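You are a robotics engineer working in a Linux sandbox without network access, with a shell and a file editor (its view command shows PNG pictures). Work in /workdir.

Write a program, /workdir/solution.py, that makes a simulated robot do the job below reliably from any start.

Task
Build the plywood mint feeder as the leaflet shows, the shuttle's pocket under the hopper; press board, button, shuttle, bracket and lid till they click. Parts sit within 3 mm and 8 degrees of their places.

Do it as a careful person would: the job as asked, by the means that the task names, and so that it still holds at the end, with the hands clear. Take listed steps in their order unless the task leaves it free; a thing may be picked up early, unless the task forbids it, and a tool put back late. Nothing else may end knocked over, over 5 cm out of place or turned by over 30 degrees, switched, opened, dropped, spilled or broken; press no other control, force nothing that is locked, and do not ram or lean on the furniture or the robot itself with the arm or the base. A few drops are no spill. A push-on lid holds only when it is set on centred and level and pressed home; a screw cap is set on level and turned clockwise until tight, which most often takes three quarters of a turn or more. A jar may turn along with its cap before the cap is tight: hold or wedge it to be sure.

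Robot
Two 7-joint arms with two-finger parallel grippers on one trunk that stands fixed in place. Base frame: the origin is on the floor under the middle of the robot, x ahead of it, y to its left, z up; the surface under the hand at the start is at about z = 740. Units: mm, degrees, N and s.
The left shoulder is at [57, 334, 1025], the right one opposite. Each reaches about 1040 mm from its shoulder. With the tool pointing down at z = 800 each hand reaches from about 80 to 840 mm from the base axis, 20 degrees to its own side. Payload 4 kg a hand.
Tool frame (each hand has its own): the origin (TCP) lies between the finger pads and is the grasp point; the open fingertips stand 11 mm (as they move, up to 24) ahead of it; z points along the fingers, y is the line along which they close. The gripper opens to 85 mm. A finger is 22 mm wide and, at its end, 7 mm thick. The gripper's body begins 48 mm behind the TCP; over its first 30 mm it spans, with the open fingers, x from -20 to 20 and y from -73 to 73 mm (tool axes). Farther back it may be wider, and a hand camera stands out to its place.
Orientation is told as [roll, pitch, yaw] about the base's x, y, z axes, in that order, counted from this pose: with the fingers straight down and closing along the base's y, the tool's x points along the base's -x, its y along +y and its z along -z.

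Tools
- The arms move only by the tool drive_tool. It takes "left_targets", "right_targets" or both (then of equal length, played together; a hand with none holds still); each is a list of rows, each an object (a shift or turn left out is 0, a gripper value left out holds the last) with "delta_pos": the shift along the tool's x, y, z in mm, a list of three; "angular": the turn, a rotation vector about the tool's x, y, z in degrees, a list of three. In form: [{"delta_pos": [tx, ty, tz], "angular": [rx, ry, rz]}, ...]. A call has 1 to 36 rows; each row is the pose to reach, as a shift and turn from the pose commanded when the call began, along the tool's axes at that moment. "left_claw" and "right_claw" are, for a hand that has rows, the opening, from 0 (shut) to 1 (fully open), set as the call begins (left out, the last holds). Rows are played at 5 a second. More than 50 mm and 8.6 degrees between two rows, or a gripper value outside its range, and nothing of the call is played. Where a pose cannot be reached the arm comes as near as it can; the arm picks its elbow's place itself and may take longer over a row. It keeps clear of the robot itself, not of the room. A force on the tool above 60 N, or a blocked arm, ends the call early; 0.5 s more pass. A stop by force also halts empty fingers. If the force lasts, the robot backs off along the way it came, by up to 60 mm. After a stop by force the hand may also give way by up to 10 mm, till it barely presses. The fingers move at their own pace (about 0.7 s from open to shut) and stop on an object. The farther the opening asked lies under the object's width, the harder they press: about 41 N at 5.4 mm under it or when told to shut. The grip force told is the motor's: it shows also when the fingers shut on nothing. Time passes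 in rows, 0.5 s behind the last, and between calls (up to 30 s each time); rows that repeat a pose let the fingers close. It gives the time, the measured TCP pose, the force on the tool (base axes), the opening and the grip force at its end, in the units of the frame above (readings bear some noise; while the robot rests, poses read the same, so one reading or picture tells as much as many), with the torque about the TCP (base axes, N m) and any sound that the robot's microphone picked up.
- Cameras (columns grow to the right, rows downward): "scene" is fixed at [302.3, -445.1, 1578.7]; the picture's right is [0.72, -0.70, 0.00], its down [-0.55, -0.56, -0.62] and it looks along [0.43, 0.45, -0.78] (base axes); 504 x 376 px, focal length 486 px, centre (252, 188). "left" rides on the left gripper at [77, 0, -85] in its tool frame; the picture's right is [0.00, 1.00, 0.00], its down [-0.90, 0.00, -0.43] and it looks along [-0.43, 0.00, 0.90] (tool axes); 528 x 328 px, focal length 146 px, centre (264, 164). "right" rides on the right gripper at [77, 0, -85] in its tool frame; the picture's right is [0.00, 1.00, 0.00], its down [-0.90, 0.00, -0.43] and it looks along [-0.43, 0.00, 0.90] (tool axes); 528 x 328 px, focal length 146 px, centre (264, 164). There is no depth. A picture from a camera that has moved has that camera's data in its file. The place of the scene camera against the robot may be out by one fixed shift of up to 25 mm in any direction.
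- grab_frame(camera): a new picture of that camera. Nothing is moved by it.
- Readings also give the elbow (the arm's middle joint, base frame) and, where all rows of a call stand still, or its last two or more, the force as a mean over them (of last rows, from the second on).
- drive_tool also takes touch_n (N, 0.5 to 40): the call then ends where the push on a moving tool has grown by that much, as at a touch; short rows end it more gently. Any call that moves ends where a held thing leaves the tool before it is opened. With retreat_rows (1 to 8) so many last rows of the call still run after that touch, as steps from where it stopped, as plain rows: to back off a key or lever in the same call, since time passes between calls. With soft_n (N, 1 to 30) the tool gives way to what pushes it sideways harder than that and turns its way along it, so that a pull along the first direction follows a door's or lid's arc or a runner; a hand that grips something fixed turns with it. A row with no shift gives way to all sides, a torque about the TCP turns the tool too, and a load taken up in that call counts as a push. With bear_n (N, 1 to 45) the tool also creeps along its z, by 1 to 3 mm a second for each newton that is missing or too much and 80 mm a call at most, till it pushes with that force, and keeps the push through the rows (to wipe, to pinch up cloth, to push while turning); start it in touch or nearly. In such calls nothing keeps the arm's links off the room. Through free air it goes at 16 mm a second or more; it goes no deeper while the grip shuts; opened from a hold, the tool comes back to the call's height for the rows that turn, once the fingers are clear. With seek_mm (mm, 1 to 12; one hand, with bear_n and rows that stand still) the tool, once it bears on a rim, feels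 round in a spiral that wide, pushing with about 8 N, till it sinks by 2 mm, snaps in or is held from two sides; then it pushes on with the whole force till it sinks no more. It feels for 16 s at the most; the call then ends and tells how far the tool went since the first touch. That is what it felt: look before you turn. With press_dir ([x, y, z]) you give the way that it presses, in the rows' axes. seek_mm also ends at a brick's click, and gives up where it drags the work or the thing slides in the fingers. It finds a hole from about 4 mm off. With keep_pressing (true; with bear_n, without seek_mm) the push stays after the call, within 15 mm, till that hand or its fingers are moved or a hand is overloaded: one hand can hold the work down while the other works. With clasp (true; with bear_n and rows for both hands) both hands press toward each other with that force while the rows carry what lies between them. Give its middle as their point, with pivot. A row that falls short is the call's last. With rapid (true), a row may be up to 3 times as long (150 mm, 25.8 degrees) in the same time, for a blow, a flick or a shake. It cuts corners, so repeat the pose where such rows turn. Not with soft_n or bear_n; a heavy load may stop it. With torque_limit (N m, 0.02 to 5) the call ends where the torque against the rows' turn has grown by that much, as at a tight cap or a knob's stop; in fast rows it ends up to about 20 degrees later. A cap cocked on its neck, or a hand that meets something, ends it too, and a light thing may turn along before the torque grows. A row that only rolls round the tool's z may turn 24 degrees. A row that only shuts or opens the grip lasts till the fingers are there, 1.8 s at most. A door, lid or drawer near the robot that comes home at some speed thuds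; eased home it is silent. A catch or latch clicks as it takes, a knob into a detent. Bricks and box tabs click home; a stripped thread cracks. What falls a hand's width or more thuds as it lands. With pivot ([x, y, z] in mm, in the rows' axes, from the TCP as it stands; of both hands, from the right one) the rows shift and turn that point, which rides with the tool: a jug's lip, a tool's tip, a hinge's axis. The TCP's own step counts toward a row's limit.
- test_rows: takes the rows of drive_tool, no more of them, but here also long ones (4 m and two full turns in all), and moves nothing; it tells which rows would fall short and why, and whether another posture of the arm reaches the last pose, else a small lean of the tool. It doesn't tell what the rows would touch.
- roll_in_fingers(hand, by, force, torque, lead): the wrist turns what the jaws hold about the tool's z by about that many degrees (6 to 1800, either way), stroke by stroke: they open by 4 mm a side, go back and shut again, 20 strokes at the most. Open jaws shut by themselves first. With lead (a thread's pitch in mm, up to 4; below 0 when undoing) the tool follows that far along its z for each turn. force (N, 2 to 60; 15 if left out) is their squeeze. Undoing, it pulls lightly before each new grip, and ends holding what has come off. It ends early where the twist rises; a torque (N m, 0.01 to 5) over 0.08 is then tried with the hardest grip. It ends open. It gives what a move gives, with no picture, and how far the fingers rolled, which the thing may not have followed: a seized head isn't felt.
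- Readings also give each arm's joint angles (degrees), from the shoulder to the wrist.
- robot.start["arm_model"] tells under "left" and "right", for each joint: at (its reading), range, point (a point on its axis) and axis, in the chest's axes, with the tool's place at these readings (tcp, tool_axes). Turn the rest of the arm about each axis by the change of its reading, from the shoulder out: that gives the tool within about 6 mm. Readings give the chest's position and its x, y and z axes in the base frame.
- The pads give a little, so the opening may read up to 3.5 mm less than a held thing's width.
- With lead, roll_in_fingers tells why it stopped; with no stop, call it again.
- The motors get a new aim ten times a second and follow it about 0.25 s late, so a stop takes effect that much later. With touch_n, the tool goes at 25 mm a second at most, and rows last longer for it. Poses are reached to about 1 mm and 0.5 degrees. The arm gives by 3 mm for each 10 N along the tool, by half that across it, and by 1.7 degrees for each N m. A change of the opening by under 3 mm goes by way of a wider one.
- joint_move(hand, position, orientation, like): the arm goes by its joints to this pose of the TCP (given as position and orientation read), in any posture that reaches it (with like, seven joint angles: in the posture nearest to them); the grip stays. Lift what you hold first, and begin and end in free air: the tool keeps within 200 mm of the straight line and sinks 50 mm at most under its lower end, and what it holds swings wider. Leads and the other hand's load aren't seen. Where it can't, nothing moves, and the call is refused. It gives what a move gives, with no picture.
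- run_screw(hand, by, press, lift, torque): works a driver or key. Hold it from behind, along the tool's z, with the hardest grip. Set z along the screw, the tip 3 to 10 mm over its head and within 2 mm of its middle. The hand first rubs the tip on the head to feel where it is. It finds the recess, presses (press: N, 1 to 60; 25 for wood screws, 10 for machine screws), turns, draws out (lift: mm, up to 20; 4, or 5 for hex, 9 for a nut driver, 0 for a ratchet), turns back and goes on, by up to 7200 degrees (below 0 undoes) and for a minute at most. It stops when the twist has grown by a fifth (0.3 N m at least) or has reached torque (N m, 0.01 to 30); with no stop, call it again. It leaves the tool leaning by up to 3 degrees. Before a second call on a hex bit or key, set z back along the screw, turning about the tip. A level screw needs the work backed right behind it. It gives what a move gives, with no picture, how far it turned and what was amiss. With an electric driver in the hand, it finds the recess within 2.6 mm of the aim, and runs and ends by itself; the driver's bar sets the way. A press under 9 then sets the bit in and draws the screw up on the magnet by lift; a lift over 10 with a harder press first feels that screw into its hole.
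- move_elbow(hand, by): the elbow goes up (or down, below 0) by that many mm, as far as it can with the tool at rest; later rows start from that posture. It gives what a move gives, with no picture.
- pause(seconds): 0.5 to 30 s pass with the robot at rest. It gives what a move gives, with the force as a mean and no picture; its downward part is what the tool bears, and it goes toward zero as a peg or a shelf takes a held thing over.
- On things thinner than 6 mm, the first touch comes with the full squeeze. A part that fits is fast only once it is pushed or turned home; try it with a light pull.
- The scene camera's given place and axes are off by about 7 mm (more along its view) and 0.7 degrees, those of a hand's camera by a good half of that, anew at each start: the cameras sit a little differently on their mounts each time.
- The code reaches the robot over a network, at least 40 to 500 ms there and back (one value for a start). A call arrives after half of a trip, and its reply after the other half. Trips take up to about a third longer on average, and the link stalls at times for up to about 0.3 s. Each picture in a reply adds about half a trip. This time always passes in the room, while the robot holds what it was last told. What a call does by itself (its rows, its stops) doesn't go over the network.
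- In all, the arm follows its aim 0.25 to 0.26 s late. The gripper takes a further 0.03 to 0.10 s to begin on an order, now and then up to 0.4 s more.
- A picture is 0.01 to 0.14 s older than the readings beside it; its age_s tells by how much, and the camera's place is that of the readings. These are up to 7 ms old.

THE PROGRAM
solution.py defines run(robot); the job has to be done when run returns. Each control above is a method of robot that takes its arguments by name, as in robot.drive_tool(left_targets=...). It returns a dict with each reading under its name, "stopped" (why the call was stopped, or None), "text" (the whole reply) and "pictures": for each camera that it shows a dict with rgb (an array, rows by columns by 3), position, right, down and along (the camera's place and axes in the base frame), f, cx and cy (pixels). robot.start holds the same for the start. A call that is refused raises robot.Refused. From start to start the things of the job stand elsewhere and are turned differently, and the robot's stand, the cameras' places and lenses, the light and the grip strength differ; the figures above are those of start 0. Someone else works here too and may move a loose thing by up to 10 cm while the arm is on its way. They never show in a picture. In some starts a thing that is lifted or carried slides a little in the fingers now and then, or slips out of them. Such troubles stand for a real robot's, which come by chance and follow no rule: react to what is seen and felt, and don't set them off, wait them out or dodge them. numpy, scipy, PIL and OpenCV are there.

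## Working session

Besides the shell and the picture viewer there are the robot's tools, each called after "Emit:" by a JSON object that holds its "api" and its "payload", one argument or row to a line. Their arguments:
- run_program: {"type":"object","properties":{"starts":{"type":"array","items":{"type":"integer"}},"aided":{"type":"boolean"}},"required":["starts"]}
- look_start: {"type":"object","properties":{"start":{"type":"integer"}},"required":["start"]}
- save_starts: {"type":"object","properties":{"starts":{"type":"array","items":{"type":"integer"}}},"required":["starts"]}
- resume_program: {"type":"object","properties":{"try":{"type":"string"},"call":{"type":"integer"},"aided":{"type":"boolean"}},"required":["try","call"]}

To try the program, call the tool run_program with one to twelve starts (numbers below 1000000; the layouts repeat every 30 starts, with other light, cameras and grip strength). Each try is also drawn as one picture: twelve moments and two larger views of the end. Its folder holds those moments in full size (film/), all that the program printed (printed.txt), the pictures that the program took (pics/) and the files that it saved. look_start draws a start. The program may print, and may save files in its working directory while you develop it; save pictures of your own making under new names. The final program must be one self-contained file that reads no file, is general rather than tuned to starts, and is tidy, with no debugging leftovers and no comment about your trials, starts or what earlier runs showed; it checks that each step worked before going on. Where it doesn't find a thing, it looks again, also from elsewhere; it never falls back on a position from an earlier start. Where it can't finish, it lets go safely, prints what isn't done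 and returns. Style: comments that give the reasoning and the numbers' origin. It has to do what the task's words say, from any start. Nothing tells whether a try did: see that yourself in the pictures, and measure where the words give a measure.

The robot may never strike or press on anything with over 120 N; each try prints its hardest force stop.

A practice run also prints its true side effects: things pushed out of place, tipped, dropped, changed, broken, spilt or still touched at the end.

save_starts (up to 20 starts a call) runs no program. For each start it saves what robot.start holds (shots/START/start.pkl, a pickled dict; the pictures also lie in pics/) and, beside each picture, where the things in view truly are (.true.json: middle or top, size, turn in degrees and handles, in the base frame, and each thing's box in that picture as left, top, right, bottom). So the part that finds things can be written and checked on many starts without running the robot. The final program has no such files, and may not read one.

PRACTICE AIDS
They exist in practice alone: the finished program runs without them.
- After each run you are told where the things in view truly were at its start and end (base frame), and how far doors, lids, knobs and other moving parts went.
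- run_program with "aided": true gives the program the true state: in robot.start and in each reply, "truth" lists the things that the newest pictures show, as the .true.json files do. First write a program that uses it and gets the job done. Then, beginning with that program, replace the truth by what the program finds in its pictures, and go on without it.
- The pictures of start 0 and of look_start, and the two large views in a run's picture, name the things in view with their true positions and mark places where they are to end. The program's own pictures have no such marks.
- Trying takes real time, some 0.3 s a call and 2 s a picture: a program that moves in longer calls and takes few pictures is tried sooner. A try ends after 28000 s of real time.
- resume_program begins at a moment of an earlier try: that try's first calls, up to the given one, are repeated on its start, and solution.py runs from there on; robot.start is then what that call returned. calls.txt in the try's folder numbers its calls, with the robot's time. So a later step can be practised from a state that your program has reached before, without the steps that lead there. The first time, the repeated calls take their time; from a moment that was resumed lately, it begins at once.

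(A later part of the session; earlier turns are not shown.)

```bash
cd /workdir; echo == 97; awk '/take tube/{f=1} f' runs/030_start97/log.txt | grep -v -E "inspect (board|button|cup|wall)|grip | base 0" | cut -c1-200 | head -90
```

```text
== 97
(v67)[634/306] take tube right tilt 15/15 pinch 0.0 w 28 cost 0.8 off [-0.4 -0.6  0.4]
(v68)[639/309] PRACTICE DROP tube at 7/12 [  4.6 -14.7 161. ]
[640/310]     reply right {'right_claw': 0.4341176470588235} F [ 0.4  0.3 -0.8] {'heard': 'thud'} 
[640/310] TROUBLE the part left the fingers
[658/318] find again tube 0.64 (array([589.8, -21.3, 773. ]), 159, 94) <T [ 0.3 -0.8 -1.9] y0 t90/94>
[704/325]   inspect servo 0.00 misfit 0.23 showing 0 <T [-0.1  0.7  1. ] y0 t0/0>
[704/325]   inspect deck 0.87 misfit 0.20 showing 337 <T [ 0.2 -0.3 -0.3] y0 t0/0>
[704/325]   inspect shuttle 0.64 misfit 0.19 showing 269 <T [ 0.5 -0.4  0.5] y-1 t0/1>
[704/325]   inspect bracket 0.58 misfit 0.26 showing 940 <T [-0.7  0.  -0.3] y-0 t0/1>
[745/329] confirm tube [0.46, 0.38] moved [2.4 2.7] False <T [ 0.1 -0.1 -1.5] y0 t90/92>
(v75)[749/331] take tube right tilt 50/42 pinch 4.6 w 28 cost 6.7 off [-0.1 -0.2  0.8]
(v77)[765/339] set down tube lean 0 off [ -0.1  -0.6 -12. ] force [ 0.2 -1.2  2.5]
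[768/342] confirm tube [0.2, 0.06] moved [1.9 0. ] True <T [  6.4  -9.6 -29.5] y0 t90/0>
(v78)[768/342] TROUBLE the tube is not where it was
[788/351] find again tube 0.94 (array([ 675.1, -150.6,  752.8]), 169, 89) <T [-0.   0.3 -0.2] y0 t90/89>
[822/358]   inspect servo 0.00 misfit 0.23 showing 0 <T [3.6 2.2 5. ] y0 t16/0>
[822/358]   inspect deck 0.20 misfit 0.63 showing 323 <T [ 8.8 -0.3  9.7] y3 t15/1>
[822/358] OUT OF PLACE deck 0.45 22.43 <T [1.7 0.6 7.6] y-180 t15/165>
[822/358]   inspect shuttle 0.14 misfit 0.93 showing 210 <T [8.7 3.9 6.9] y-1 t16/7>
[822/358]   inspect bracket 0.11 misfit 0.43 showing 649 <T [13.3  1.1  8.8] y3 t15/3>
[822/358] OUT OF PLACE bracket 0.61 5.51 <T [0.1 0.1 0.3] y-1 t15/15>
[858/361] confirm bracket [0.46] moved [0.2 1. ] False <T [0.3 0.1 0.3] y-0 t15/15>
(v85)[862/363] take bracket right tilt 15/1 pinch 3.9 w 62 cost 5.0 off [0.3 0.1 0.8]
[864/364]     reply right {'right_claw': 0.0} F [0.  0.4 0.6] {'heard': 'pop'} 
(v87)[873/370] set down bracket lean 9 off [ 0.8 -0.3  0.1] force [-0.9 -1.5  4.6]
[876/373] confirm bracket [0.63] moved [0.5 1.1] False <T [ 0.3  0.1 -0.3] y-0 t8/9>
(v88)[901/379] confirm deck [0.61, 0.54] moved [2.8 5. ] False <T [ 1.1 -0.7  5.7] y-180 t8/169>
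(v89)[907/383] take deck left tilt 119/59 pinch 4.2 w 58 cost 7.3 off [-1.1 -0.6 -0.7]
(v90)[908/385]   way out [-39.9  23.    0. ]
(v91)[924/392] set down deck lean 55 off [-0.2  0.5 -2.8] force [-0.9  0.4  2.2]
[943/400] find again deck 0.69 (array([376.7, 214.3, 757.7]), 88, 158) <T [-0.3  0.7 -0.2] y0 t158/158>
(v92)(v93)(v94)[977/402] confirm deck [0.71, 0.61, 0.6] moved [0.5 0.2] False <T [-0.3  1.3 -0.4] y0 t158/158>
(v95)[982/405] take deck left tilt 126/47 pinch 6.4 w 62 cost 8.8 off [ 0.6 -0.6 -0.4]
(v97)[997/413] set down deck lean 55 off [ 0.9  0.8 -3.4] force [0.1 0.2 0.1]
[1025/425] find again deck 0.65 (array([ 432.1, -258.7,  754. ]), 59, 30) <T [-0.1  0.4 -0.1] y-0 t29/30>
(v98)(v99)(v100)[1059/427] confirm deck [0.66, 0.57, 0.54] moved [0.2 0.4] False <T [-0.3  0.5 -0.4] y-0 t29/30>
(v101)[1064/429] take deck right tilt 15/15 pinch 6.5 w 57 cost 7.4 off [-0.6 -0.3  0.3]
[1066/430]     miss right [ 1.6  1.4 14.2] 1.3 {'right_claw': 0.0}
[1066/430]   opening 33.6 for 56.91478745123139
[1068/431] TROUBLE the fingers did not close on the deck
[1070/432]     miss right [  1.5  -2.7 -20.1] 1.7 {}
[1088/440] find again deck 0.66 (array([ 444.3, -265.3,  753.9]), 61, 30) <T [-0.3  0.   0.1] y0 t29/30>
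(v102)(v103)(v104)[1121/442] confirm deck [0.68, 0.59, 0.57] moved [0.4 0.5] False <T [-0.3  0.4 -0.6] y0 t29/29>
(v105)[1126/444] take deck right tilt 15/15 pinch 6.4 w 62 cost 7.5 off [-0.2  0.8  0.6]
(v107)[1140/451] set down deck lean 30 off [-0.9 -0.2  0.1] force [ 0.1 -0.2  3.6]
[1162/462] find again deck 0.65 (array([ 464.8, -492.9,  753.6]), 34, 29) <T [ 0.3 -0.3  0.2] y0 t29/29>
(v108)(v109)(v110)[1196/464] confirm deck [0.69, 0.57, 0.57] moved [0.3 0.5] False <T [ 0.1 -0.2 -0.2] y0 t29/29>
(v111)[1202/467] take deck right tilt 29/1 pinch 6.6 w 61 cost 7.9 off [ 0.2 -0.9 -0.5]
[1204/468]     reply right {'right_claw': 0.0} F [-1.4 -1.3  7.7] {'heard': 'pop'} 
[1204/468]   opening 6.2 for 60.79644001999429
[1206/469] TROUBLE the fingers did not close on the deck
[1225/478] find again deck 0.67 (array([ 457. , -489.4,  769.2]), 15, 89) <T [ 0.2  0.2 -0.3] y0 t90/89>
(v112)(v113)(v114)[1260/484] prod shuttle left 4 N [ -0.5   0.7 -15.4] [-0.2  0.1  0.2] 
[1263/485] prod shuttle left 10 N [ -0.1   1.  -57.8] [0.4 0.3 0. ] 
[1266/486] prod shuttle left 16 N [  0.1   0.6 -80.7] [-5.7  3.4 15.5] 
[1267/487]     miss left [ -0.8   0.4 -12.5] 0.4 {}
[1289/494] prod button right 4 N [ 1.4 -0.6 -5.9] [-2.2 -0.2  4.1] 
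[1292/495] prod button right 10 N [ 1.6 -0.1 -6.3] [-5.2 -1.9 10. ] 
[1294/496] prod button right 16 N [ 1.8 -0.3 -6.8] [-6.  -2.3 15.7] 
[1296/497]     miss right [  0.3   0.5 -10. ] 1.1 {}
[1317/504] prod board left 4 N [ 0.6 -0.4  4.7] [-0.5  0.8  4.6] 
[1320/505] prod board left 10 N [ 0.7 -0.5  4. ] [-3.1  0.  10.1] 
[1322/506] prod board left 16 N [ 3.4 -1.9 -1. ] [-0.4  0.  16.3] 
[1324/507]     miss left [ -2.9   2.4 -10.8] 0.6 {}
[1345/513] confirm deck [0.78, 0.74, 0.67] moved [0.1 0.6] False <T [ 0.2  0.1 -0.6] y0 t90/90>
(v115)[1350/515]     miss right [ 0.7 -0.8 10.5] 0.2 {'touch_n': 8}
[1350/515]     reply right {'touch_n': 8} F [-0.1  0.6  0.3] {'stopped': "stopped in row 9 (right hand): the force on the tool changed by as much as was asked; the commanded pose now lies on the row's
[1351/516]     miss right [ 0.7 -0.9 10.4] 0.2 {'touch_n': 8}
[1351/516]     reply right {'touch_n': 8} F [0.2 0.1 1.5] {'stopped': "stopped in row 3 (right hand): the force on the tool changed by as much as was asked; the commanded pose now lies on the row's li
[1352/517]     miss right [ 0.8 -0.8 10.3] 0.1 {'touch_n': 8}
[1352/517]     reply right {'touch_n': 8} F [ 0.8 -0.4  1.9] {'stopped': "stopped in row 3 (right hand): the force on the tool changed by as much as was asked; the commanded pose now lies on the row's
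[1352/517] take deck right tilt 90/25 pinch 3.8 w 6 cost 5.1 off [-3.9  0.9 -9.6]
[1352/517] TROUBLE the fingers did not get round the deck
[1371/526] find again deck 0.67 (array([ 457. , -489.2,  769.1]), 15, 90) <T [ 0.2 -0.  -0.1] y0 t90/90>
(v116)(v117)(v118)[1412/530] confirm deck [0.65, 0.59, 0.54] moved [0.3 1.6] False <T [ 0.3 -0.3 -0.5] y0 t90/90>
(v119)[1415/532] take deck right tilt 90/23 pinch 3.8 w 6 cost 5.6 off [ 0.4  0.9 -0.7]
(v121)[1433/541] set down deck lean 30 off [ 0.   0.9 -4.8] force [-0.3 -0.4  1.9]
[1456/552] find again deck 0.94 (array([ 401.3, -257. ,  740.6]), -149, 0) <T [-0.3  0.  -0.6] y-0 t0/0>
(v122)(v123)(v124)[1477/554] confirm deck [0.92, 0.65, 0.8] moved [0.4 0.2] False <T [-0.3 -0.3 -0.2] y-0 t0/0>
(v125)[1480/556] take deck right tilt 0/0 pinch 1.5 w 58 cost 4.2 off [0.  0.7 0.9]
[1488/561] TROUBLE the base is not where it was
[1524/573]   settled: [-0.1  0.3 12.7] [ 0.1 -0.3 -0.2] F [ 0.5  0.4 -0.9] o 57.9 
[1528/574]   5 N: [-0.9  0.7 -0.2] [ 0.1  0.1 -0.1] F [-0.7  0.4  4.3] o 57.9 
[1534/580]   seated deck 0.86 misfit 0.29 [-0.3  0.8  0.2] [0.2 0.2 0. ] <T [ 0.3  0.1 -0.2] y-0 t0/0> <T [0.9 0.6 0. ] y-0 t0/0>
[1558/590]   inspect servo 0.00 misfit 0.23 showing 0 <T [-204.9 -477.3  -60. ] y157 t90/0>
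[1558/590]   inspect deck 0.88 misfit 0.24 showing 393 <T [ 0.5  0.6 -0.2] y-0 t0/0>
[1558/590]   inspect shuttle 0.03 misfit 0.58 showing 571 <T [-148.2 -532.   -66.8] y-79 t90/3>
[1602/596] confirm bracket [0.54] moved [0.7 1.3] False <T [-0.1  0.3 -0.1] y-0 t8/8>
(v137)[1607/599] take bracket right tilt 0/8 pinch 0.0 w 34 cost 0.7 off [-0.1 -0.1 -0. ]
[1619/608]   settled: [ 0.1 -0.5 12.4] [-0.  -0.  -0.2] F [-0.3 -0.1  0.2] o 33.7 
```

View /workdir/runs/030_start97/film.png

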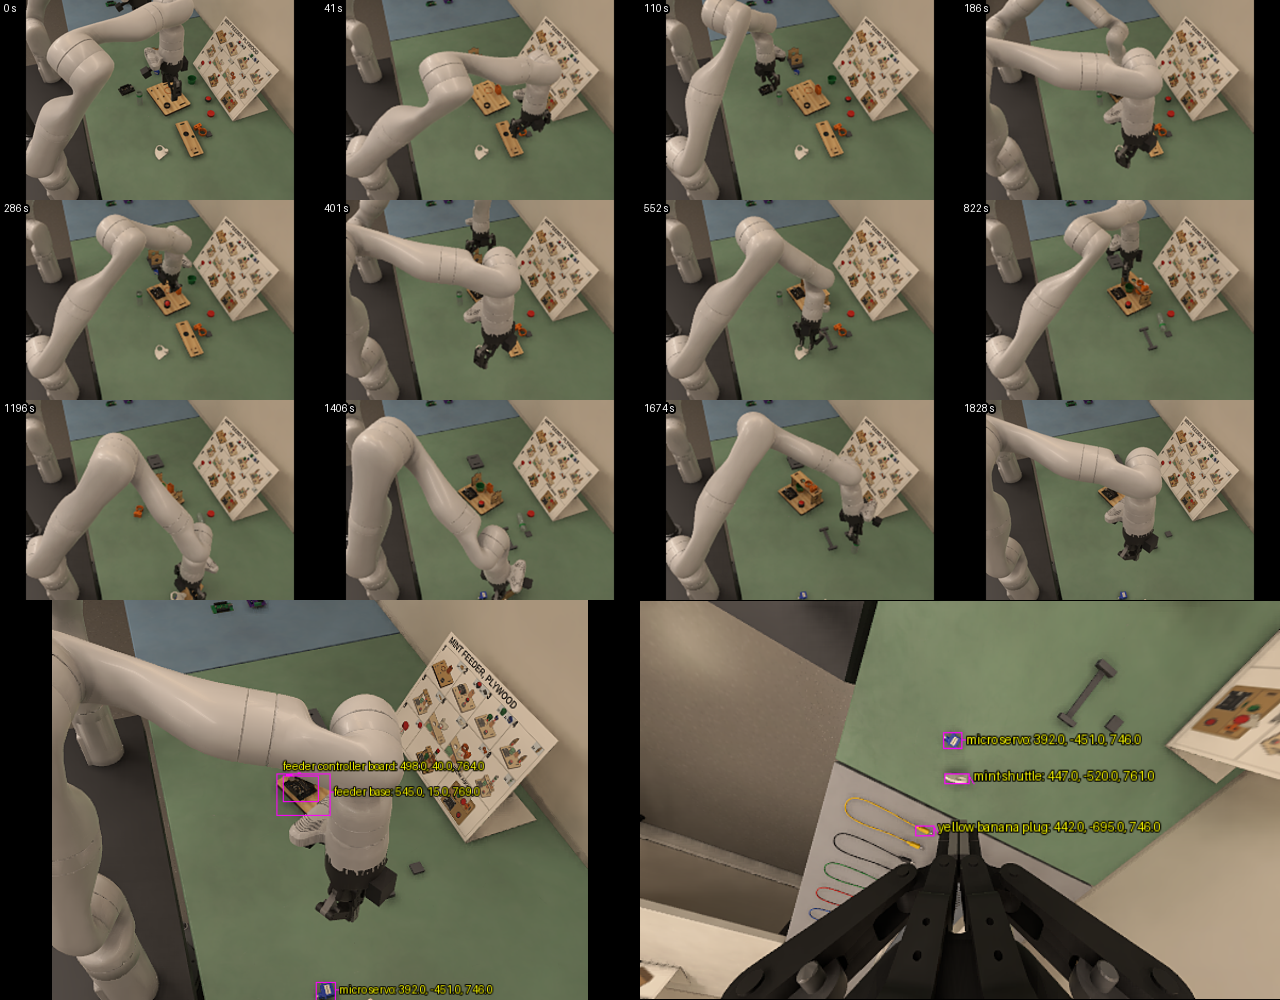

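```bash
cd /workdir && ls src dev && wc -l src/*.py && cat dev/edit.py && cat build.py
```

```text
dev:
b1.py
br.py
br2.py
c1.py
c2.pkl
c2.py
c3.py
c4.py
cad.py
cupfit.py
e1.py
e2.py
e3.py
e4.py
e5.py
e6.py
edit.py
ev.py
fa.py
fit0.py
found_008_start2.pkl
found_009_start0.pkl
found_009_start1.pkl
found_009_start10.pkl
found_009_start13.pkl
found_009_start16.pkl
found_009_start19.pkl
found_009_start5.pkl
found_009_start9.pkl
g1.py
gr.py
gr2.py
l1.py
l2.py
lib.py
lint.py
lt.py
m1.pkl
m1.py
m2.pkl
m2.py
mk.sh
p1.py
pol.py
ps.py
s1.py
s2.py
seated.py
sheet.py
sl2.py
slides.py
slips.py
src_015
src_016
src_021
src_022b
src_024
src_026
src_028
src_029
stats.py
tb.py
td.py
to.py
to2.py
to3.py
view.py
x1.py
x2.py
x3.py
x4.py
x5.py
xlib.py
z_debug.py
zoom.py

src:
a_geom.py
b_parts.py
c_vision.py
d_search.py
e_arm.py
f_plan.py
g_job.py
   242 src/a_geom.py
   216 src/b_parts.py
   305 src/c_vision.py
   378 src/d_search.py
   226 src/e_arm.py
   346 src/f_plan.py
   715 src/g_job.py
  2428 total
def sub(path, old, new, count=1):
    s = open(path).read()
    assert s.count(old) >= 1, (path, old)
    assert count != 1 or s.count(old) == 1, (path, old, s.count(old))
    open(path, 'w').write(s.replace(old, new))
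def cut(path, first, last, new):
    """replaces from `first` up to (not including) `last`; last=None: to the end"""
    s = open(path).read(); i = s.index(first); j = len(s) if last is None else s.index(last, i + 1)
    open(path, 'w').write(s[:i] + new + s[j:])
A, B, C, D, E, F, G = ['/workdir/src/%s.py' % n for n in ('a_geom', 'b_parts', 'c_vision', 'd_search', 'e_arm', 'f_plan', 'g_job')]
"""python3 build.py [final | drop P SEED] : joins src/ into solution.py"""
import glob,sys,re
s=''.join(open(f).read() for f in sorted(glob.glob('/workdir/src/?_*.py')))
if 'final' in sys.argv:
    s=''.join(l for l in s.splitlines(True) if not l.rstrip().endswith('#D'))
    assert 'dbg' not in s
else:
    d=open('/workdir/dev/z_debug.py').read()
    if 'drop' in sys.argv: d=d.replace('_DROP = 0.0',f'_DROP, _SEED = {sys.argv[2]}, {sys.argv[3]}')
    s+=d
compile(s,'solution.py','exec')
open('/workdir/solution.py','w').write(s); print(len(s.splitlines()),'lines')
```

```bash
cd /workdir && cat src/g_job.py
```

```text
# ---------------------------------------------------------------------------
# The job
# ---------------------------------------------------------------------------

class Step:
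    """A part's seat in the base's frame, and how far it is pushed in from its first touch.

    A part that has to click comes with the point of it at which it can be pressed home. `host` is
    the part whose play it has to follow.
    """

    def __init__(self, kind, seat, depth, click_point=None, host=None):
        self.kind, self.seat, self.depth = kind, shift(*seat), depth
        self.click_point, self.host = click_point, host
        self.part, self.clicked, self.tries = None, False, 0


def leaflet_steps():
    bracket = Step(BRACKET, (22, 30, 79), 8, (38, 0, 20))
    return [Step(BOARD, (-38, -36, 19), 4, (0, 0, 4)), Step(BUTTON, (52, -36, 15), 10, (0, 0, 23)),
            Step(CUP, (-31, 22, 15), 2), Step(SERVO, (5.5, 53, 49), 10),
            Step(WALL, (-76, 34, 4), 11), Step(WALL, (76, 34, 4), 11), Step(DECK, (0, 34, 73), 10),
            Step(SHUTTLE, (0, 53, 79.6), 4, (-2, 2, 17.6)), bracket,
            Step(TUBE, (22, 30, 87.5), 13, host=bracket), Step(LID, (22, 30, 163.5), 9, (0, 0, 11.8), bracket)]


# Where the hands look from (x, y, z, yaw, tilt): over the leaflet's top, then lower for the detail.
HIGH_STATIONS = ((450, 120, 1080, 0, 0), (540, 150, 1060, 5, 30), (500, 380, 1080, 60, 0), (600, 330, 1060, 45, 25))
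LOW_STATIONS = ((600, 350, 920, 90), (610, 200, 920, 135), (450, 330, 920, 180), (450, 80, 920, 90))
SEARCH_ORDER = (BASE, DECK, WALL, WALL, RACK, BOARD, STAND, CUP, TUBE, SHUTTLE, BRACKET, BUTTON, LID, SERVO, PAD)
# Where a part is tried, beside its seat: there twice, then on a ring as wide as the seats' lead-ins.
FEELING = [(0, 0), (0, 0), *circle(1.7, corners=6)[[0, 3, 1, 4, 2, 5]]]
FOUND = 0.3  # wrong poses get a merit of 0.27 at most
EXPECTED = 0.2  # this is enough where the thing is expected anyway, and nothing else fits better
SEATED = 1.3  # of the tolerance, since pictures err by 1 mm; what has missed its seat is far over that


def top_of(thing):
    return apply(thing.pose, thing.kind.shape.corners)[:, 2].max()


def over(thing, tool, opening):
    """The tool's pose, lifted till the fingers are 22 mm over the thing."""
    return shift(z=top_of(thing) + 22 - apply(tool, hand_points(round(opening)))[:, 2].min()) @ tool


class Job:
    """What is known of the kit and of the steps, and the actions that carry the work forward."""

    def __init__(self, robot):
        self.sounds, self.failures = collections.Counter(), collections.Counter()
        self.arms = [Arm(robot, side, self.sounds) for side in ("left", "right")]
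        self.kit = [Thing(kind) for kind in (LEAFLET, *SEARCH_ORDER)]
        self.leaflet, self.base = self.kit[:2]
        self.steps, self.area, self.troubles = leaflet_steps(), None, 0
        self.base_handy = False  # both hands reach all of the base
        self.shaken = False  # something may have struck the feeder since it was last looked over
        self.silent = False  # a part has been pressed home without a click
        self.chance = np.random.default_rng(0)

    @property
    def things(self):
        """Those whose places are known. That of a built part is while the base stands."""
        stands = not self.base.lost and not any(arm.held is self.base for arm in self.arms)
        return [thing for thing in self.kit if not thing.lost and (stands or thing.seat is None)]

    @property
    def built(self):
        return [thing for thing in self.kit if thing.seat is not None]

    @property
    def undone(self):
        return [step for step in self.steps if step.part is None]

    @property
    def loose_parts(self):
        return [thing for thing in self.things if thing.kind.pinches and thing.seat is None
                and thing is not self.base and not any(arm.held is thing for arm in self.arms)]

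    @property
    def holder(self):
        return next((arm for arm in self.arms if arm.held), None)

    def others(self, thing):
        return [other for other in self.things if other is not thing]

    def at_feeder(self, thing):
        """The base's corners are 118 mm from its middle."""
        return thing.pose is not None and np.linalg.norm((thing.middle - self.base.middle)[:2]) < 130

    def on_feeder(self, thing):
        """Whether it reaches over the base's rim by more than the 3 mm that the two places may be out."""
        points = apply(inv(self.base.pose) @ thing.pose, thing.kind.shape.skin)
        return (np.abs(points[:, :2]) < BASE.shape.high[:2] - 3).all(1).any()

    def partner(self, arm):
        return self.arms[arm is self.arms[0]]

    def travel(self, arm, target, opening=None):
        other = self.partner(arm)
        arm.travel(target, [*self.things, hand_at(other.pose, other.opening)], opening)

    def park(self, arm):
        if gap(arm.pose, arm.parking)[0] > 30:
            self.travel(arm, arm.parking)

    def go(self, arm, target, opening=None):
        self.park(self.partner(arm))
        self.travel(arm, target, opening)

    def put(self, thing, pose):
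        """Notes where a thing is. The base takes along what is built on it."""
        thing.pose, thing.lost = pose, False
        if thing is self.base:
            thing.pose = pose if is_raised(pose) else levelled(pose)
            for part in self.built:
                part.pose = thing.pose @ part.seat

    # --- Finding things ---

    def get_ready(self):
        """Lifts the hands over everything, and brings each arm into the posture that the plans assume."""
        for arm in self.arms:
            arm.follow([shift(-30, 0, 1100 - arm.pose[2, 3]) @ arm.pose], opening=85)
        for arm in self.arms:
            if arm.joints[1] < 0 or arm.joints[6] < 0:
                arm.note(arm.call("joint_move", hand=arm.side, position=[400, 300 * arm.sign, 1100],
                                  orientation=[0, 0, 45 * arm.sign], like=[-20, 22, -45, 90, 15, 80, 110]))
            arm.follow([arm.parking])

    def look_from(self, stations):
        """A view from each (arm, pose) that there is a way to."""
        views = []
        for arm, pose in stations:
            if self.holder in (arm, None) and arm.route(arm.pose, pose, self.others(arm.held), arm.load):
                self.go(arm, pose, None if arm.held else 85)
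                views.append(arm.look(past_load=True))
        return views

    def survey(self):
        """Looks over the whole mat, learns how the cameras sit and finds the kit."""
        views = []
        for stations, arms in ((HIGH_STATIONS, self.arms), (LOW_STATIONS, self.arms[::-1])):
            views += self.look_from([(arm, arm.own(*station)) for arm in arms for station in stations])
            self.area = self.arms[0].lens.area = self.arms[1].lens.area = mat_area(views)
            pose = find_leaflet(views, self.area)
            if pose is not None:
                self.put(self.leaflet, pose)
        for thing in self.kit[1:]:
            pose, worth = search(thing.kind, views, self.things, self.area)
            dbg(f"found {thing.kind.name} {worth:.2f}")  #D
            # Until the base has shown the cameras' errors, nothing fits well.
            if worth > (FOUND if thing.kind.pinches and thing is not self.base else FOUND / 2):
                self.put(thing, pose)
                if thing is self.base:
                    calibrate([thing], [(4, 4, 0, 0, 0, 2)], views, (8, 6, 5, 4, 3, 3, 2, 2))
        sharp = [thing for thing in self.things if thing.kind not in (LEAFLET, TUBE, STAND, PAD)]
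        calibrate(sharp, [doubt_of(thing.kind, thing.pose, 3) for thing in sharp], views, (3, 2, 2))
        deck, stand = (self.kit[1 + SEARCH_ORDER.index(kind)] for kind in (DECK, STAND))
        if stand.lost and not deck.lost and is_raised(deck.pose):  # the deck hides what it lies on
            self.put(stand, levelled(deck.pose))

    def safe_height(self, arm):
        """The TCP's height at which the hand and its load pass over all parts. A lost one may still be on
        the feeder, whose top is at 176 mm."""
        tops = [top_of(thing) for thing in self.kit if thing.kind.pinches and thing is not arm.held
                and (not thing.lost or thing.pose is not None and self.on_feeder(thing))]
        top = np.clip(max(tops, default=0), TABLE + TUBE.shape.high[2], TABLE + 176)
        return top + 30 + max(24, arm.load[:, 2].max() if arm.held else 0)

    def stations_round(self, point):
        """Three poses from which the nearer hand sees that place."""
        arm = self.holder or self.arms[int(point[1] < 0)]
        way = (point - arm.shoulder) * (1, 1, 0)
        place = arm.shoulder + unit(way) * np.clip(np.linalg.norm(way), 380, 610)
        ahead = math.degrees(math.atan2(way[1], way[0])) + 180
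        return [(arm, shift(*place[:2], self.safe_height(arm) + 20) @ turn(z=ahead + side) @ TOOL_DOWN)
                for side in (-115, 0, 115)]

    def near(self, point, radius):
        return self.area & (np.hypot(MAP_X - point[0], MAP_Y - point[1]) < radius)

    def stations_all_over(self):
        """Poses like those of the survey, but never the same twice, so as to see behind things."""
        return [(arm, shift(*self.chance.uniform(-40, 40, 2)) @ arm.own(x, y, max(z, self.safe_height(arm)), *angles))
                for arm in self.arms for x, y, z, *angles in LOW_STATIONS + HIGH_STATIONS[1::2]]

    def check_places(self, things, views):
        """Follows those of the things that have been moved or uncovered."""
        for thing in things:
            kind, others = thing.kind, self.others(thing)
            pose, worth = search(kind, views, others, self.area if thing.lost else self.near(thing.middle, 130))
            if worth > 0.4 and (thing.lost or worth > refit(kind, thing.pose, views, others, False, 2)[1] + 0.25):
                dbg(f"  moved {kind.name} {worth:.2f} {pose[:2, 3]} {thing.lost or gap(pose, thing.pose)} {dbg_off(kind, pose)}")  #D
                self.put(thing, pose)

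    def find_again(self, thing):
        """Looks for a lost thing round its last place, then over the whole mat, and then round the
        place that has looked most like it."""
        kind, things, views = thing.kind, self.others(self.holder and self.holder.held), []
        thing.strayed, pose = True, thing.pose
        likely = [pose for pose in (thing.pose, thing.taken_at) if pose is not None]
        likely += [self.base.pose @ step.seat for step in self.undone[:2] if step.kind is kind]
        for closely, enough in ((True, 0.4), (False, 0.5), (True, FOUND)):
            if closely and pose is None:
                continue
            middle = apply(pose, kind.shape.centre) if closely else None
            views += self.look_from(self.stations_round(middle) if closely else self.stations_all_over())
            area = self.near(middle, 200) if closely else self.area
            if not closely:  # a part that has been moved might else be taken for the lost one
                self.check_places([self.base] * (not self.base.lost) + self.loose_parts, views)
                if kind is WALL:  # wood on wood shows by its edges alone
                    likely += flat_on(self.base, kind, things)
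            if thing is self.base:
                pose, worth = search_base(views, things, area, likely, self.built)
            else:
                pose, worth = search_fallen(kind, views, things, area, likely)
            dbg(f"find again {kind.name} {worth:.2f} {None if pose is None else (pose[:3, 3], round(heading(pose)), round(lean(pose)))} {dbg_off(kind, pose)}")  #D
            for view in views[-3:]:  #D
                dbg_view(self, view, "again", [] if pose is None else [(kind.shape, pose)], bodies(self.things))  #D
            if worth > enough:
                self.put(thing, on_mat(kind, pose))
                return self.check_places([other for other in self.kit if other.kind in (RACK, STAND, PAD)], views)
        raise Trouble(f"the {kind.name} was not found")

    def confirm(self, thing, view):
        """Fits a loose thing anew in a close view; tells whether it lies the way round that was thought.

        Some things look much the same after a half turn, and any may have been moved by 10 cm.
        """
        kind, others, options = thing.kind, self.others(thing), []
        for pose in [thing.pose] + [flipped(kind, thing.pose, 2)] * (kind in (BOARD, SERVO, DECK)):
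            pose = fit(kind.shape, pose, [view], doubt_of(kind, pose, 3) * (1, 1, 0.1, 0.5, 0.5, 1), bodies(others))
            options.append((pose, merit(kind, pose, [view], others)))
        if thing.strayed and kind is not LID:  # it may lie aslant; the lid's glossy rim would seem raised
            pose, worth = refit(kind, thing.pose, [view], others, True, 3)
            options.append((on_mat(kind, pose), worth - 0.12))
        pose, worth = max(options, key=worth_of)
        moved = worth < 0.55 and search(kind, [view], others, self.near(thing.middle, 130))[1] > worth + 0.12
        dbg(f"confirm {kind.name} {[round(float(o[1]), 2) for o in options]} moved {np.round(gap(pose, thing.pose), 1)} {moved} {dbg_off(kind, pose)}")  #D
        dbg_view(self, view, "confirm", [(kind.shape, pose)], bodies(others))  #D
        if moved or worth < EXPECTED:
            thing.lost = True
            raise Trouble(f"the {kind.name} is not where it was")
        if worth < 0.4:  # too little shows for this one view to overrule what was known
            pose = thing.pose
        if kind is LID and thing.strayed and lid_is_other_way_up(pose, view):
            pose = flipped(LID, thing.pose, 0)
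        angle = gap(pose, thing.pose)[1]
        self.put(thing, pose)
        return angle < 90

    # --- Handling ---

    def see_grip(self, arm, view, grip, doubt, start=np.zeros(6)):
        """Fits the held thing in its hand's view, from that pose in the hand; gives the pose and its merit.
        The doubt and the change to start from count from the pads, which hold it near their ends."""
        kind, others = arm.held.kind, self.others(arm.held)
        pads = view.tool @ shift(z=tip_reach(arm.opening) - 6)
        pose = nudged(view.tool @ grip, start, pads)
        pose = fit(kind.shape, pose, [view], doubt, bodies(others), (4, 3, 2, 2), pads)
        return inv(view.tool) @ pose, merit(kind, pose, [view], others)

    def track_grip(self, arm, view):
        """Follows a part that has slid along the fingers or that its weight has turned between the pads,
        and tells whether it shows there at all. Light and background alone favour a slid pose by up to
        0.08, and a turned one by up to 0.14 more."""
        def best(doubt, slides, turns):
            return max((self.see_grip(arm, view, arm.seen, doubt, np.array([0, 0, z, 0, angle, 0]))
                        for z in slides for angle in turns), key=worth_of)

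        kind = arm.held.kind
< truncated lines 275-427 >
...centre)) / 3, angle / 8)

    def insert(self, arm, step, seat, beside):
        """Sets the held part on its seat, or that far beside it, and tells whether it went in.

        5 N seats a part that is over its place, and is too little to shove the base or to turn the part
        in the fingers. Only a part that has entered and has yet to click is pressed harder. What the
        bracket bears is not pressed at all, since that levers it off its pegs: it drops the last 3 mm.
        """
        thing = arm.held

        def at(height):
            return self.base.pose @ shift(*beside, height) @ seat @ inv(arm.grip)

        def height():
            return thing.pose[2, 3] - TABLE - seat[2, 3]

        def tell(what, reply=None):  #D
            dbg(f"  {what}: {(inv(self.base.pose @ seat) @ thing.pose)[:3, 3]} {rotvec(inv(self.base.pose @ seat) @ thing.pose)} F {arm.force} o {arm.opening} {dbg_extra(reply)}")  #D

        if self.missing_clicks() > 0:
            raise Trouble("a part has popped out")
        snaps = self.sounds["snap"]
        self.go(arm, at(step.depth + 16))
        view = arm.look()
        if not self.track_grip(arm, view):
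            raise Trouble(f"the {step.kind.name} is not between the pads as it should be")
        self.track_base([view])
        arm.settle(at(step.depth + 3.5), 0.5, arm.grip[:3, 3])
        tell("settled")  #D
        if step.host:
            arm.follow([shift(z=3 - height()) @ arm.pose] * 2, 0.8, touch_n=2)
            tell("lowered", dbg_last())  #D
        for force, seconds in () if step.host else ((5, 3), (10, 1.6), (16, 1.2)):
            arm.press(force, seconds)
            tell(f"{force} N", dbg_last())  #D
            step.clicked = self.sounds["snap"] > snaps
            if step.clicked or step.click_point is None or height() > step.depth - 1.5:
                break
        return step.clicked or -4 < height() < step.depth / 2 + 0.5

    def side_views(self, arm):
        """Views from where the hand is and from 90 mm beside that, which together give heights to 1 mm."""
        poses = [shift(z=rise) @ arm.pose @ shift(y=side) for rise in (15, 50, 90) for side in (-90, 90)]
        costs = [pose_cost(arm, shift(z=-12) @ pose, arm.opening, self.things) + pose[2, 3] / 50 for pose in poses]
        views = [arm.look()]
        if min(costs) < np.inf and arm.route(arm.pose, poses[np.argmin(costs)], self.things):
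            self.go(arm, poses[np.argmin(costs)])
            views.append(arm.look())
        return views

    def accept(self, step, thing, pose):
        """Notes a part as built in. Its seat sets its height and keeps it level; the rest is play."""
        local = inv(self.base.pose) @ pose
        middle = apply(local, step.kind.shape.centre)
        seat = shift(z=step.seat[2, 3]) @ turn(z=heading(local) * bool(step.kind.folds))
        thing.seat = shift(*(middle - apply(seat, step.kind.shape.centre))[:2]) @ seat
        thing.pose, thing.lost, step.part = self.base.pose @ thing.seat, False, thing

    def install(self, arm, step):
        """Puts the held part in, lets go of it and looks whether it is in its place."""
        thing = arm.held
        goal = best_drop(arm, [(0, self.base.pose @ seat) for seat in self.seats(step)], self.things)
        if goal is None:
            raise Trouble(f"the {arm.side} hand can't bring the {thing.kind.name} to its place")
        seat = inv(self.base.pose) @ goal
        if not any(self.insert(arm, step, seat, beside) for beside in FEELING):
            self.shaken = True
            raise Trouble(f"the {thing.kind.name} did not go into its place")
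        self.let_go(arm)
        self.put(thing, self.base.pose @ seat)
        if step.clicked:
            self.accept(step, thing, thing.pose)
        views = self.side_views(arm)
        self.track_base(views)
        pose, worth = refit(thing.kind, self.base.pose @ seat, views, self.others(thing), True, 1.5)
        dbg(f"  seated {thing.kind.name} {worth:.2f} misfit {self.misfit(step, pose):.2f} {(inv(self.base.pose @ seat) @ pose)[:3, 3]} {rotvec(inv(self.base.pose @ seat) @ pose)} {dbg_off(thing.kind, pose)} {dbg_off(thing.kind, self.base.pose @ seat)}")  #D
        for view in views:  #D
            dbg_view(self, view, "seated", [(thing.kind.shape, pose)], bodies(self.others(thing)))  #D
        if worth > EXPECTED and self.misfit(step, pose) < SEATED:
            self.accept(step, thing, pose)
        elif not step.clicked:
            thing.lost = True
            raise Trouble(f"the {thing.kind.name} does not look right in its place")

    def prod_plan(self, step):
        """The (arm, pose) that presses a part home, and one that first holds its host down from the
        side, if it has a host and there is room for both hands. Either may be None."""
        point, tilts = apply(step.part.pose, step.click_point), (-35, -20, 0, 20, 35)
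        if step.host:
            hold = apply(step.host.part.pose, step.host.click_point)
            for helper, brace in prod_poses(self.arms, hold, self.things, (-45, 45))[:12]:
                things = [*self.things, hand_at(brace, 0)]
                for arm, tool in prod_poses([self.partner(helper)], point, things, tilts)[:1]:
                    uncrossed = arm.sign * (arm.posture(tool)[0] - helper.posture(brace)[0])[1] > 150
                    if uncrossed and arm.route(arm.parking, shift(z=25) @ tool, things):
                        return (arm, tool), (helper, brace)
        return next(iter(prod_poses(self.arms, point, self.things, tilts)), None), None

    def prod(self, step):
        """Presses on a part with shut fingertips, harder and harder till it clicks, unless it is covered."""
        prod, brace = self.prod_plan(step)
        if not prod:
            return
        arm, tool = prod
        if brace:
            self.go(brace[0], shift(z=25) @ brace[1], 0)
            brace[0].settle(shift(z=6) @ brace[1], 1.2)
            brace[0].press(12, 2, keep_pressing=True)
            dbg(f"brace {brace[0].side} {brace[1][:3, 2]} {(brace[0].pose - brace[1])[:3, 3]} {brace[0].force} {dbg_extra(dbg_last())}")  #D
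        (self.travel if brace else self.go)(arm, shift(z=25) @ tool, 0)
        arm.settle(shift(z=6) @ tool, 1.2)
        snaps = self.sounds["snap"]
        for force in (4, 10, 16):
            if self.sounds["snap"] == snaps:
                arm.press(force, 2)
                dbg(f"prod {step.kind.name} {arm.side} {force} N {(arm.pose - tool)[:3, 3]} {arm.force} {dbg_extra(dbg_last())}")  #D
        step.clicked |= self.sounds["snap"] > snaps
        arm.follow([shift(z=25) @ arm.pose], 12)
        if brace:
            self.park(arm)
            brace[0].follow([shift(z=25) @ brace[0].pose], 12)

    def press_home(self):
        """Presses on the clicking parts till as many have snapped as are built in: first on those that
        have not clicked yet. What pops out is most likely the bracket, also while the lid is pressed."""
        steps = [step for step in self.steps if step.part and step.click_point]
        bracket = [step for step in steps if step.kind is BRACKET]
        for step in [step for step in steps if not step.clicked] + bracket + steps[::-1] + bracket:
            if self.missing_clicks() > 0:
                self.prod(step)
        self.silent |= self.missing_clicks() > 0
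        self.sounds["snap"] += max(0, self.missing_clicks())  # all are pressed now, heard or not

    def holds_for(self, step, thing, base_pose):
        """The holds with which the thing could go from the mat to its seat, if the base were at that pose."""
        others = [other for other in self.others(thing) if other is not self.base and other.seat is None]
        others += [Thing(BASE, base_pose)] + [Thing(part.kind, base_pose @ part.seat) for part in self.built]
        goals = [base_pose @ seat for seat in self.seats(step)[:step.kind.folds or 1]]
        return holds_at(self.arms, step.kind, goals, others)

    def prepare(self, step, thing):
        """Lays a part out anew that can't go to its seat from how it lies. If no hold would do, as may be
        with a wall that lies flat, it is the base that has to be moved."""
        holds = self.holds_for(step, thing, self.base.pose)
        if not holds and not self.on_feeder(thing) and self.proper_takes(self.base):
            places = (place for place in base_places(self.arms, self.base, self.things, self.area)[:400]
                      if self.holds_for(step, thing, place[1]))
            if self.carry_base(list(itertools.islice(places, 20))):
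                return
        self.move_aside(thing, holds)

    def build(self, step):
        """One try at a step: the part goes into its place, or first to where it can be taken upright."""
        if self.holder and self.holder.held.kind is step.kind:
            return self.install(self.holder, step)
        parts = [thing for thing in self.loose_parts if thing.kind is step.kind]
        for part in parts:
            if self.misfit(step, part.pose) < SEATED:  # it was lost from sight, and is in its place after all
                return self.accept(step, part, part.pose)
        strays = [thing for thing in self.loose_parts if self.on_feeder(thing)]
        if strays:  # what has come to lie on the feeder goes first, from the top down
            parts = [max(strays, key=lambda thing: thing.middle[2])]
        elif not self.base_handy and step.kind in (BOARD, BUTTON, CUP):  # later on it carries loose parts
            self.fetch_base()
        if parts[0].kind is not step.kind:
            return self.move_aside(parts[0], [])
        goals = [(0, self.base.pose @ seat) for seat in self.seats(step)]
        moves = sorted((move for part in parts for move in self.proper_takes(part)), key=lambda move: move.cost)
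        move = best_move([move for move in moves if builds_with(step.kind, move.held)], lambda _: goals, self.things)
        if not move:
            return self.prepare(step, moves[0].thing if moves else parts[0])
        self.take(move)
        self.install(move.arm, step)

    def inspect(self):
        """Looks the feeder over. A part that is seen to be out of its place is to be put in again."""
        views = self.look_from(self.stations_round(self.base.middle))
        self.track_base(views)
        self.shaken = False
        for view in views:  #D
            dbg_view(self, view, "inspect", [], bodies(self.things))  #D
        for step in (step for step in self.steps if step.part):
            part, others = step.part, self.others(step.part)
            pose, worth = refit(step.kind, part.pose, views, others, True, 1.5)
            showing = sum(len(view.edges(*part.body, bodies(others), 2)[0]) for view in views)
            dbg(f"  inspect {step.kind.name} {worth:.2f} misfit {self.misfit(step, pose):.2f} showing {showing} {dbg_off(step.kind, pose)}")  #D
            if worth < EXPECTED and showing > 100:
                pose, worth = search_fallen(step.kind, views, others, self.near(part.middle, 250), [pose])
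            if worth > 0.45 and self.misfit(step, pose) > 1.5:
                print(f"The {step.kind.name} has come out of its place.")
                dbg(f"OUT OF PLACE {step.kind.name} {worth:.2f} {self.misfit(step, pose):.2f} {dbg_off(step.kind, pose)}")  #D
                part.pose, part.seat, step.part, step.clicked = pose, None, None, False

    # --- When things go wrong ---

    def lift_hands(self):
        for arm in self.arms:
            if arm.pose[2, 3] < self.safe_height(arm):
                arm.follow([shift(z=self.safe_height(arm) - arm.pose[2, 3]) @ arm.pose], 15)

    def recover(self):
        """Lifts the hands, puts down what they hold and finds what is lost. If it is only the base that
        has moved, a part may stay in the hand. What has come down near the feeder may have struck it."""
        self.lift_hands()
        if self.base.lost:
            self.find_again(self.base)
            self.base_handy, self.shaken = False, bool(self.built)
        elif self.holder:
            self.put_away(self.holder)
        for thing in self.kit:
            if thing.lost and thing.kind.pinches:
                self.shaken |= self.at_feeder(thing)
                self.find_again(thing)

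    def persist(self, action):
        """Does the action, after setting right what went wrong with it, till it gets through."""
        troubles = collections.Counter()
        while True:
            try:
                if troubles or any(thing.lost and thing.kind.pinches for thing in self.kit):
                    self.recover()
                return action()
            except Trouble as trouble:
                troubles[str(trouble)] += 1
                self.troubles += 1
                if troubles[str(trouble)] > 5 or self.troubles > 30:
                    raise
                print(f"Trying again: {trouble}.")
                dbg(f"TROUBLE {trouble}")  #D

    def advance(self):
        """One try at the first step that is still to be done, once those before it are sound."""
        if not self.holder:
            if is_raised(self.base.pose):
                return self.fetch_base()
            if self.shaken:
                self.inspect()
            self.press_home()
        self.build(self.undone[0])

    def work(self):
        """Does the steps. The last look at the feeder may undo one, which is then done again."""
        while self.undone:
            step = self.undone[0]
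            step.tries += 1
            if step.tries > 14:
                raise Trouble(f"the {step.kind.name} has been tried too often")
            self.persist(self.advance)
            if not self.undone:
                self.persist(self.press_home)
                self.persist(self.inspect)

    def stand_down(self):
        """Lets go of what is held, on the mat if it can, and takes both hands out of the way."""
        with contextlib.suppress(Trouble):
            self.lift_hands()
            if self.holder:
                self.put_away(self.holder)
        with contextlib.suppress(Trouble):
            if arm := self.holder:
                arm.follow([shift(z=TABLE - arm.pose[2, 3]) @ arm.pose], 10, touch_n=3)
                self.let_go(arm)
        for arm in self.arms:
            with contextlib.suppress(Trouble):
                self.park(arm)

    def report(self):
        if self.undone:
            print("Not put in: " + ", ".join(step.kind.name for step in self.undone) + ".")
        elif self.silent or self.missing_clicks() > 0:
            print("All parts are in their places, but not every click was heard.")
        else:
            print("The feeder is built.")


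def run(robot):
    job = Job(robot)
    dbg_start(job)  #D
    try:
        job.get_ready()
        job.survey()
        job.work()
    except Trouble as trouble:
        print(f"Giving up: {trouble}.")
    finally:
        job.stand_down()
        job.report()
    dbg_final(job)  #D
```

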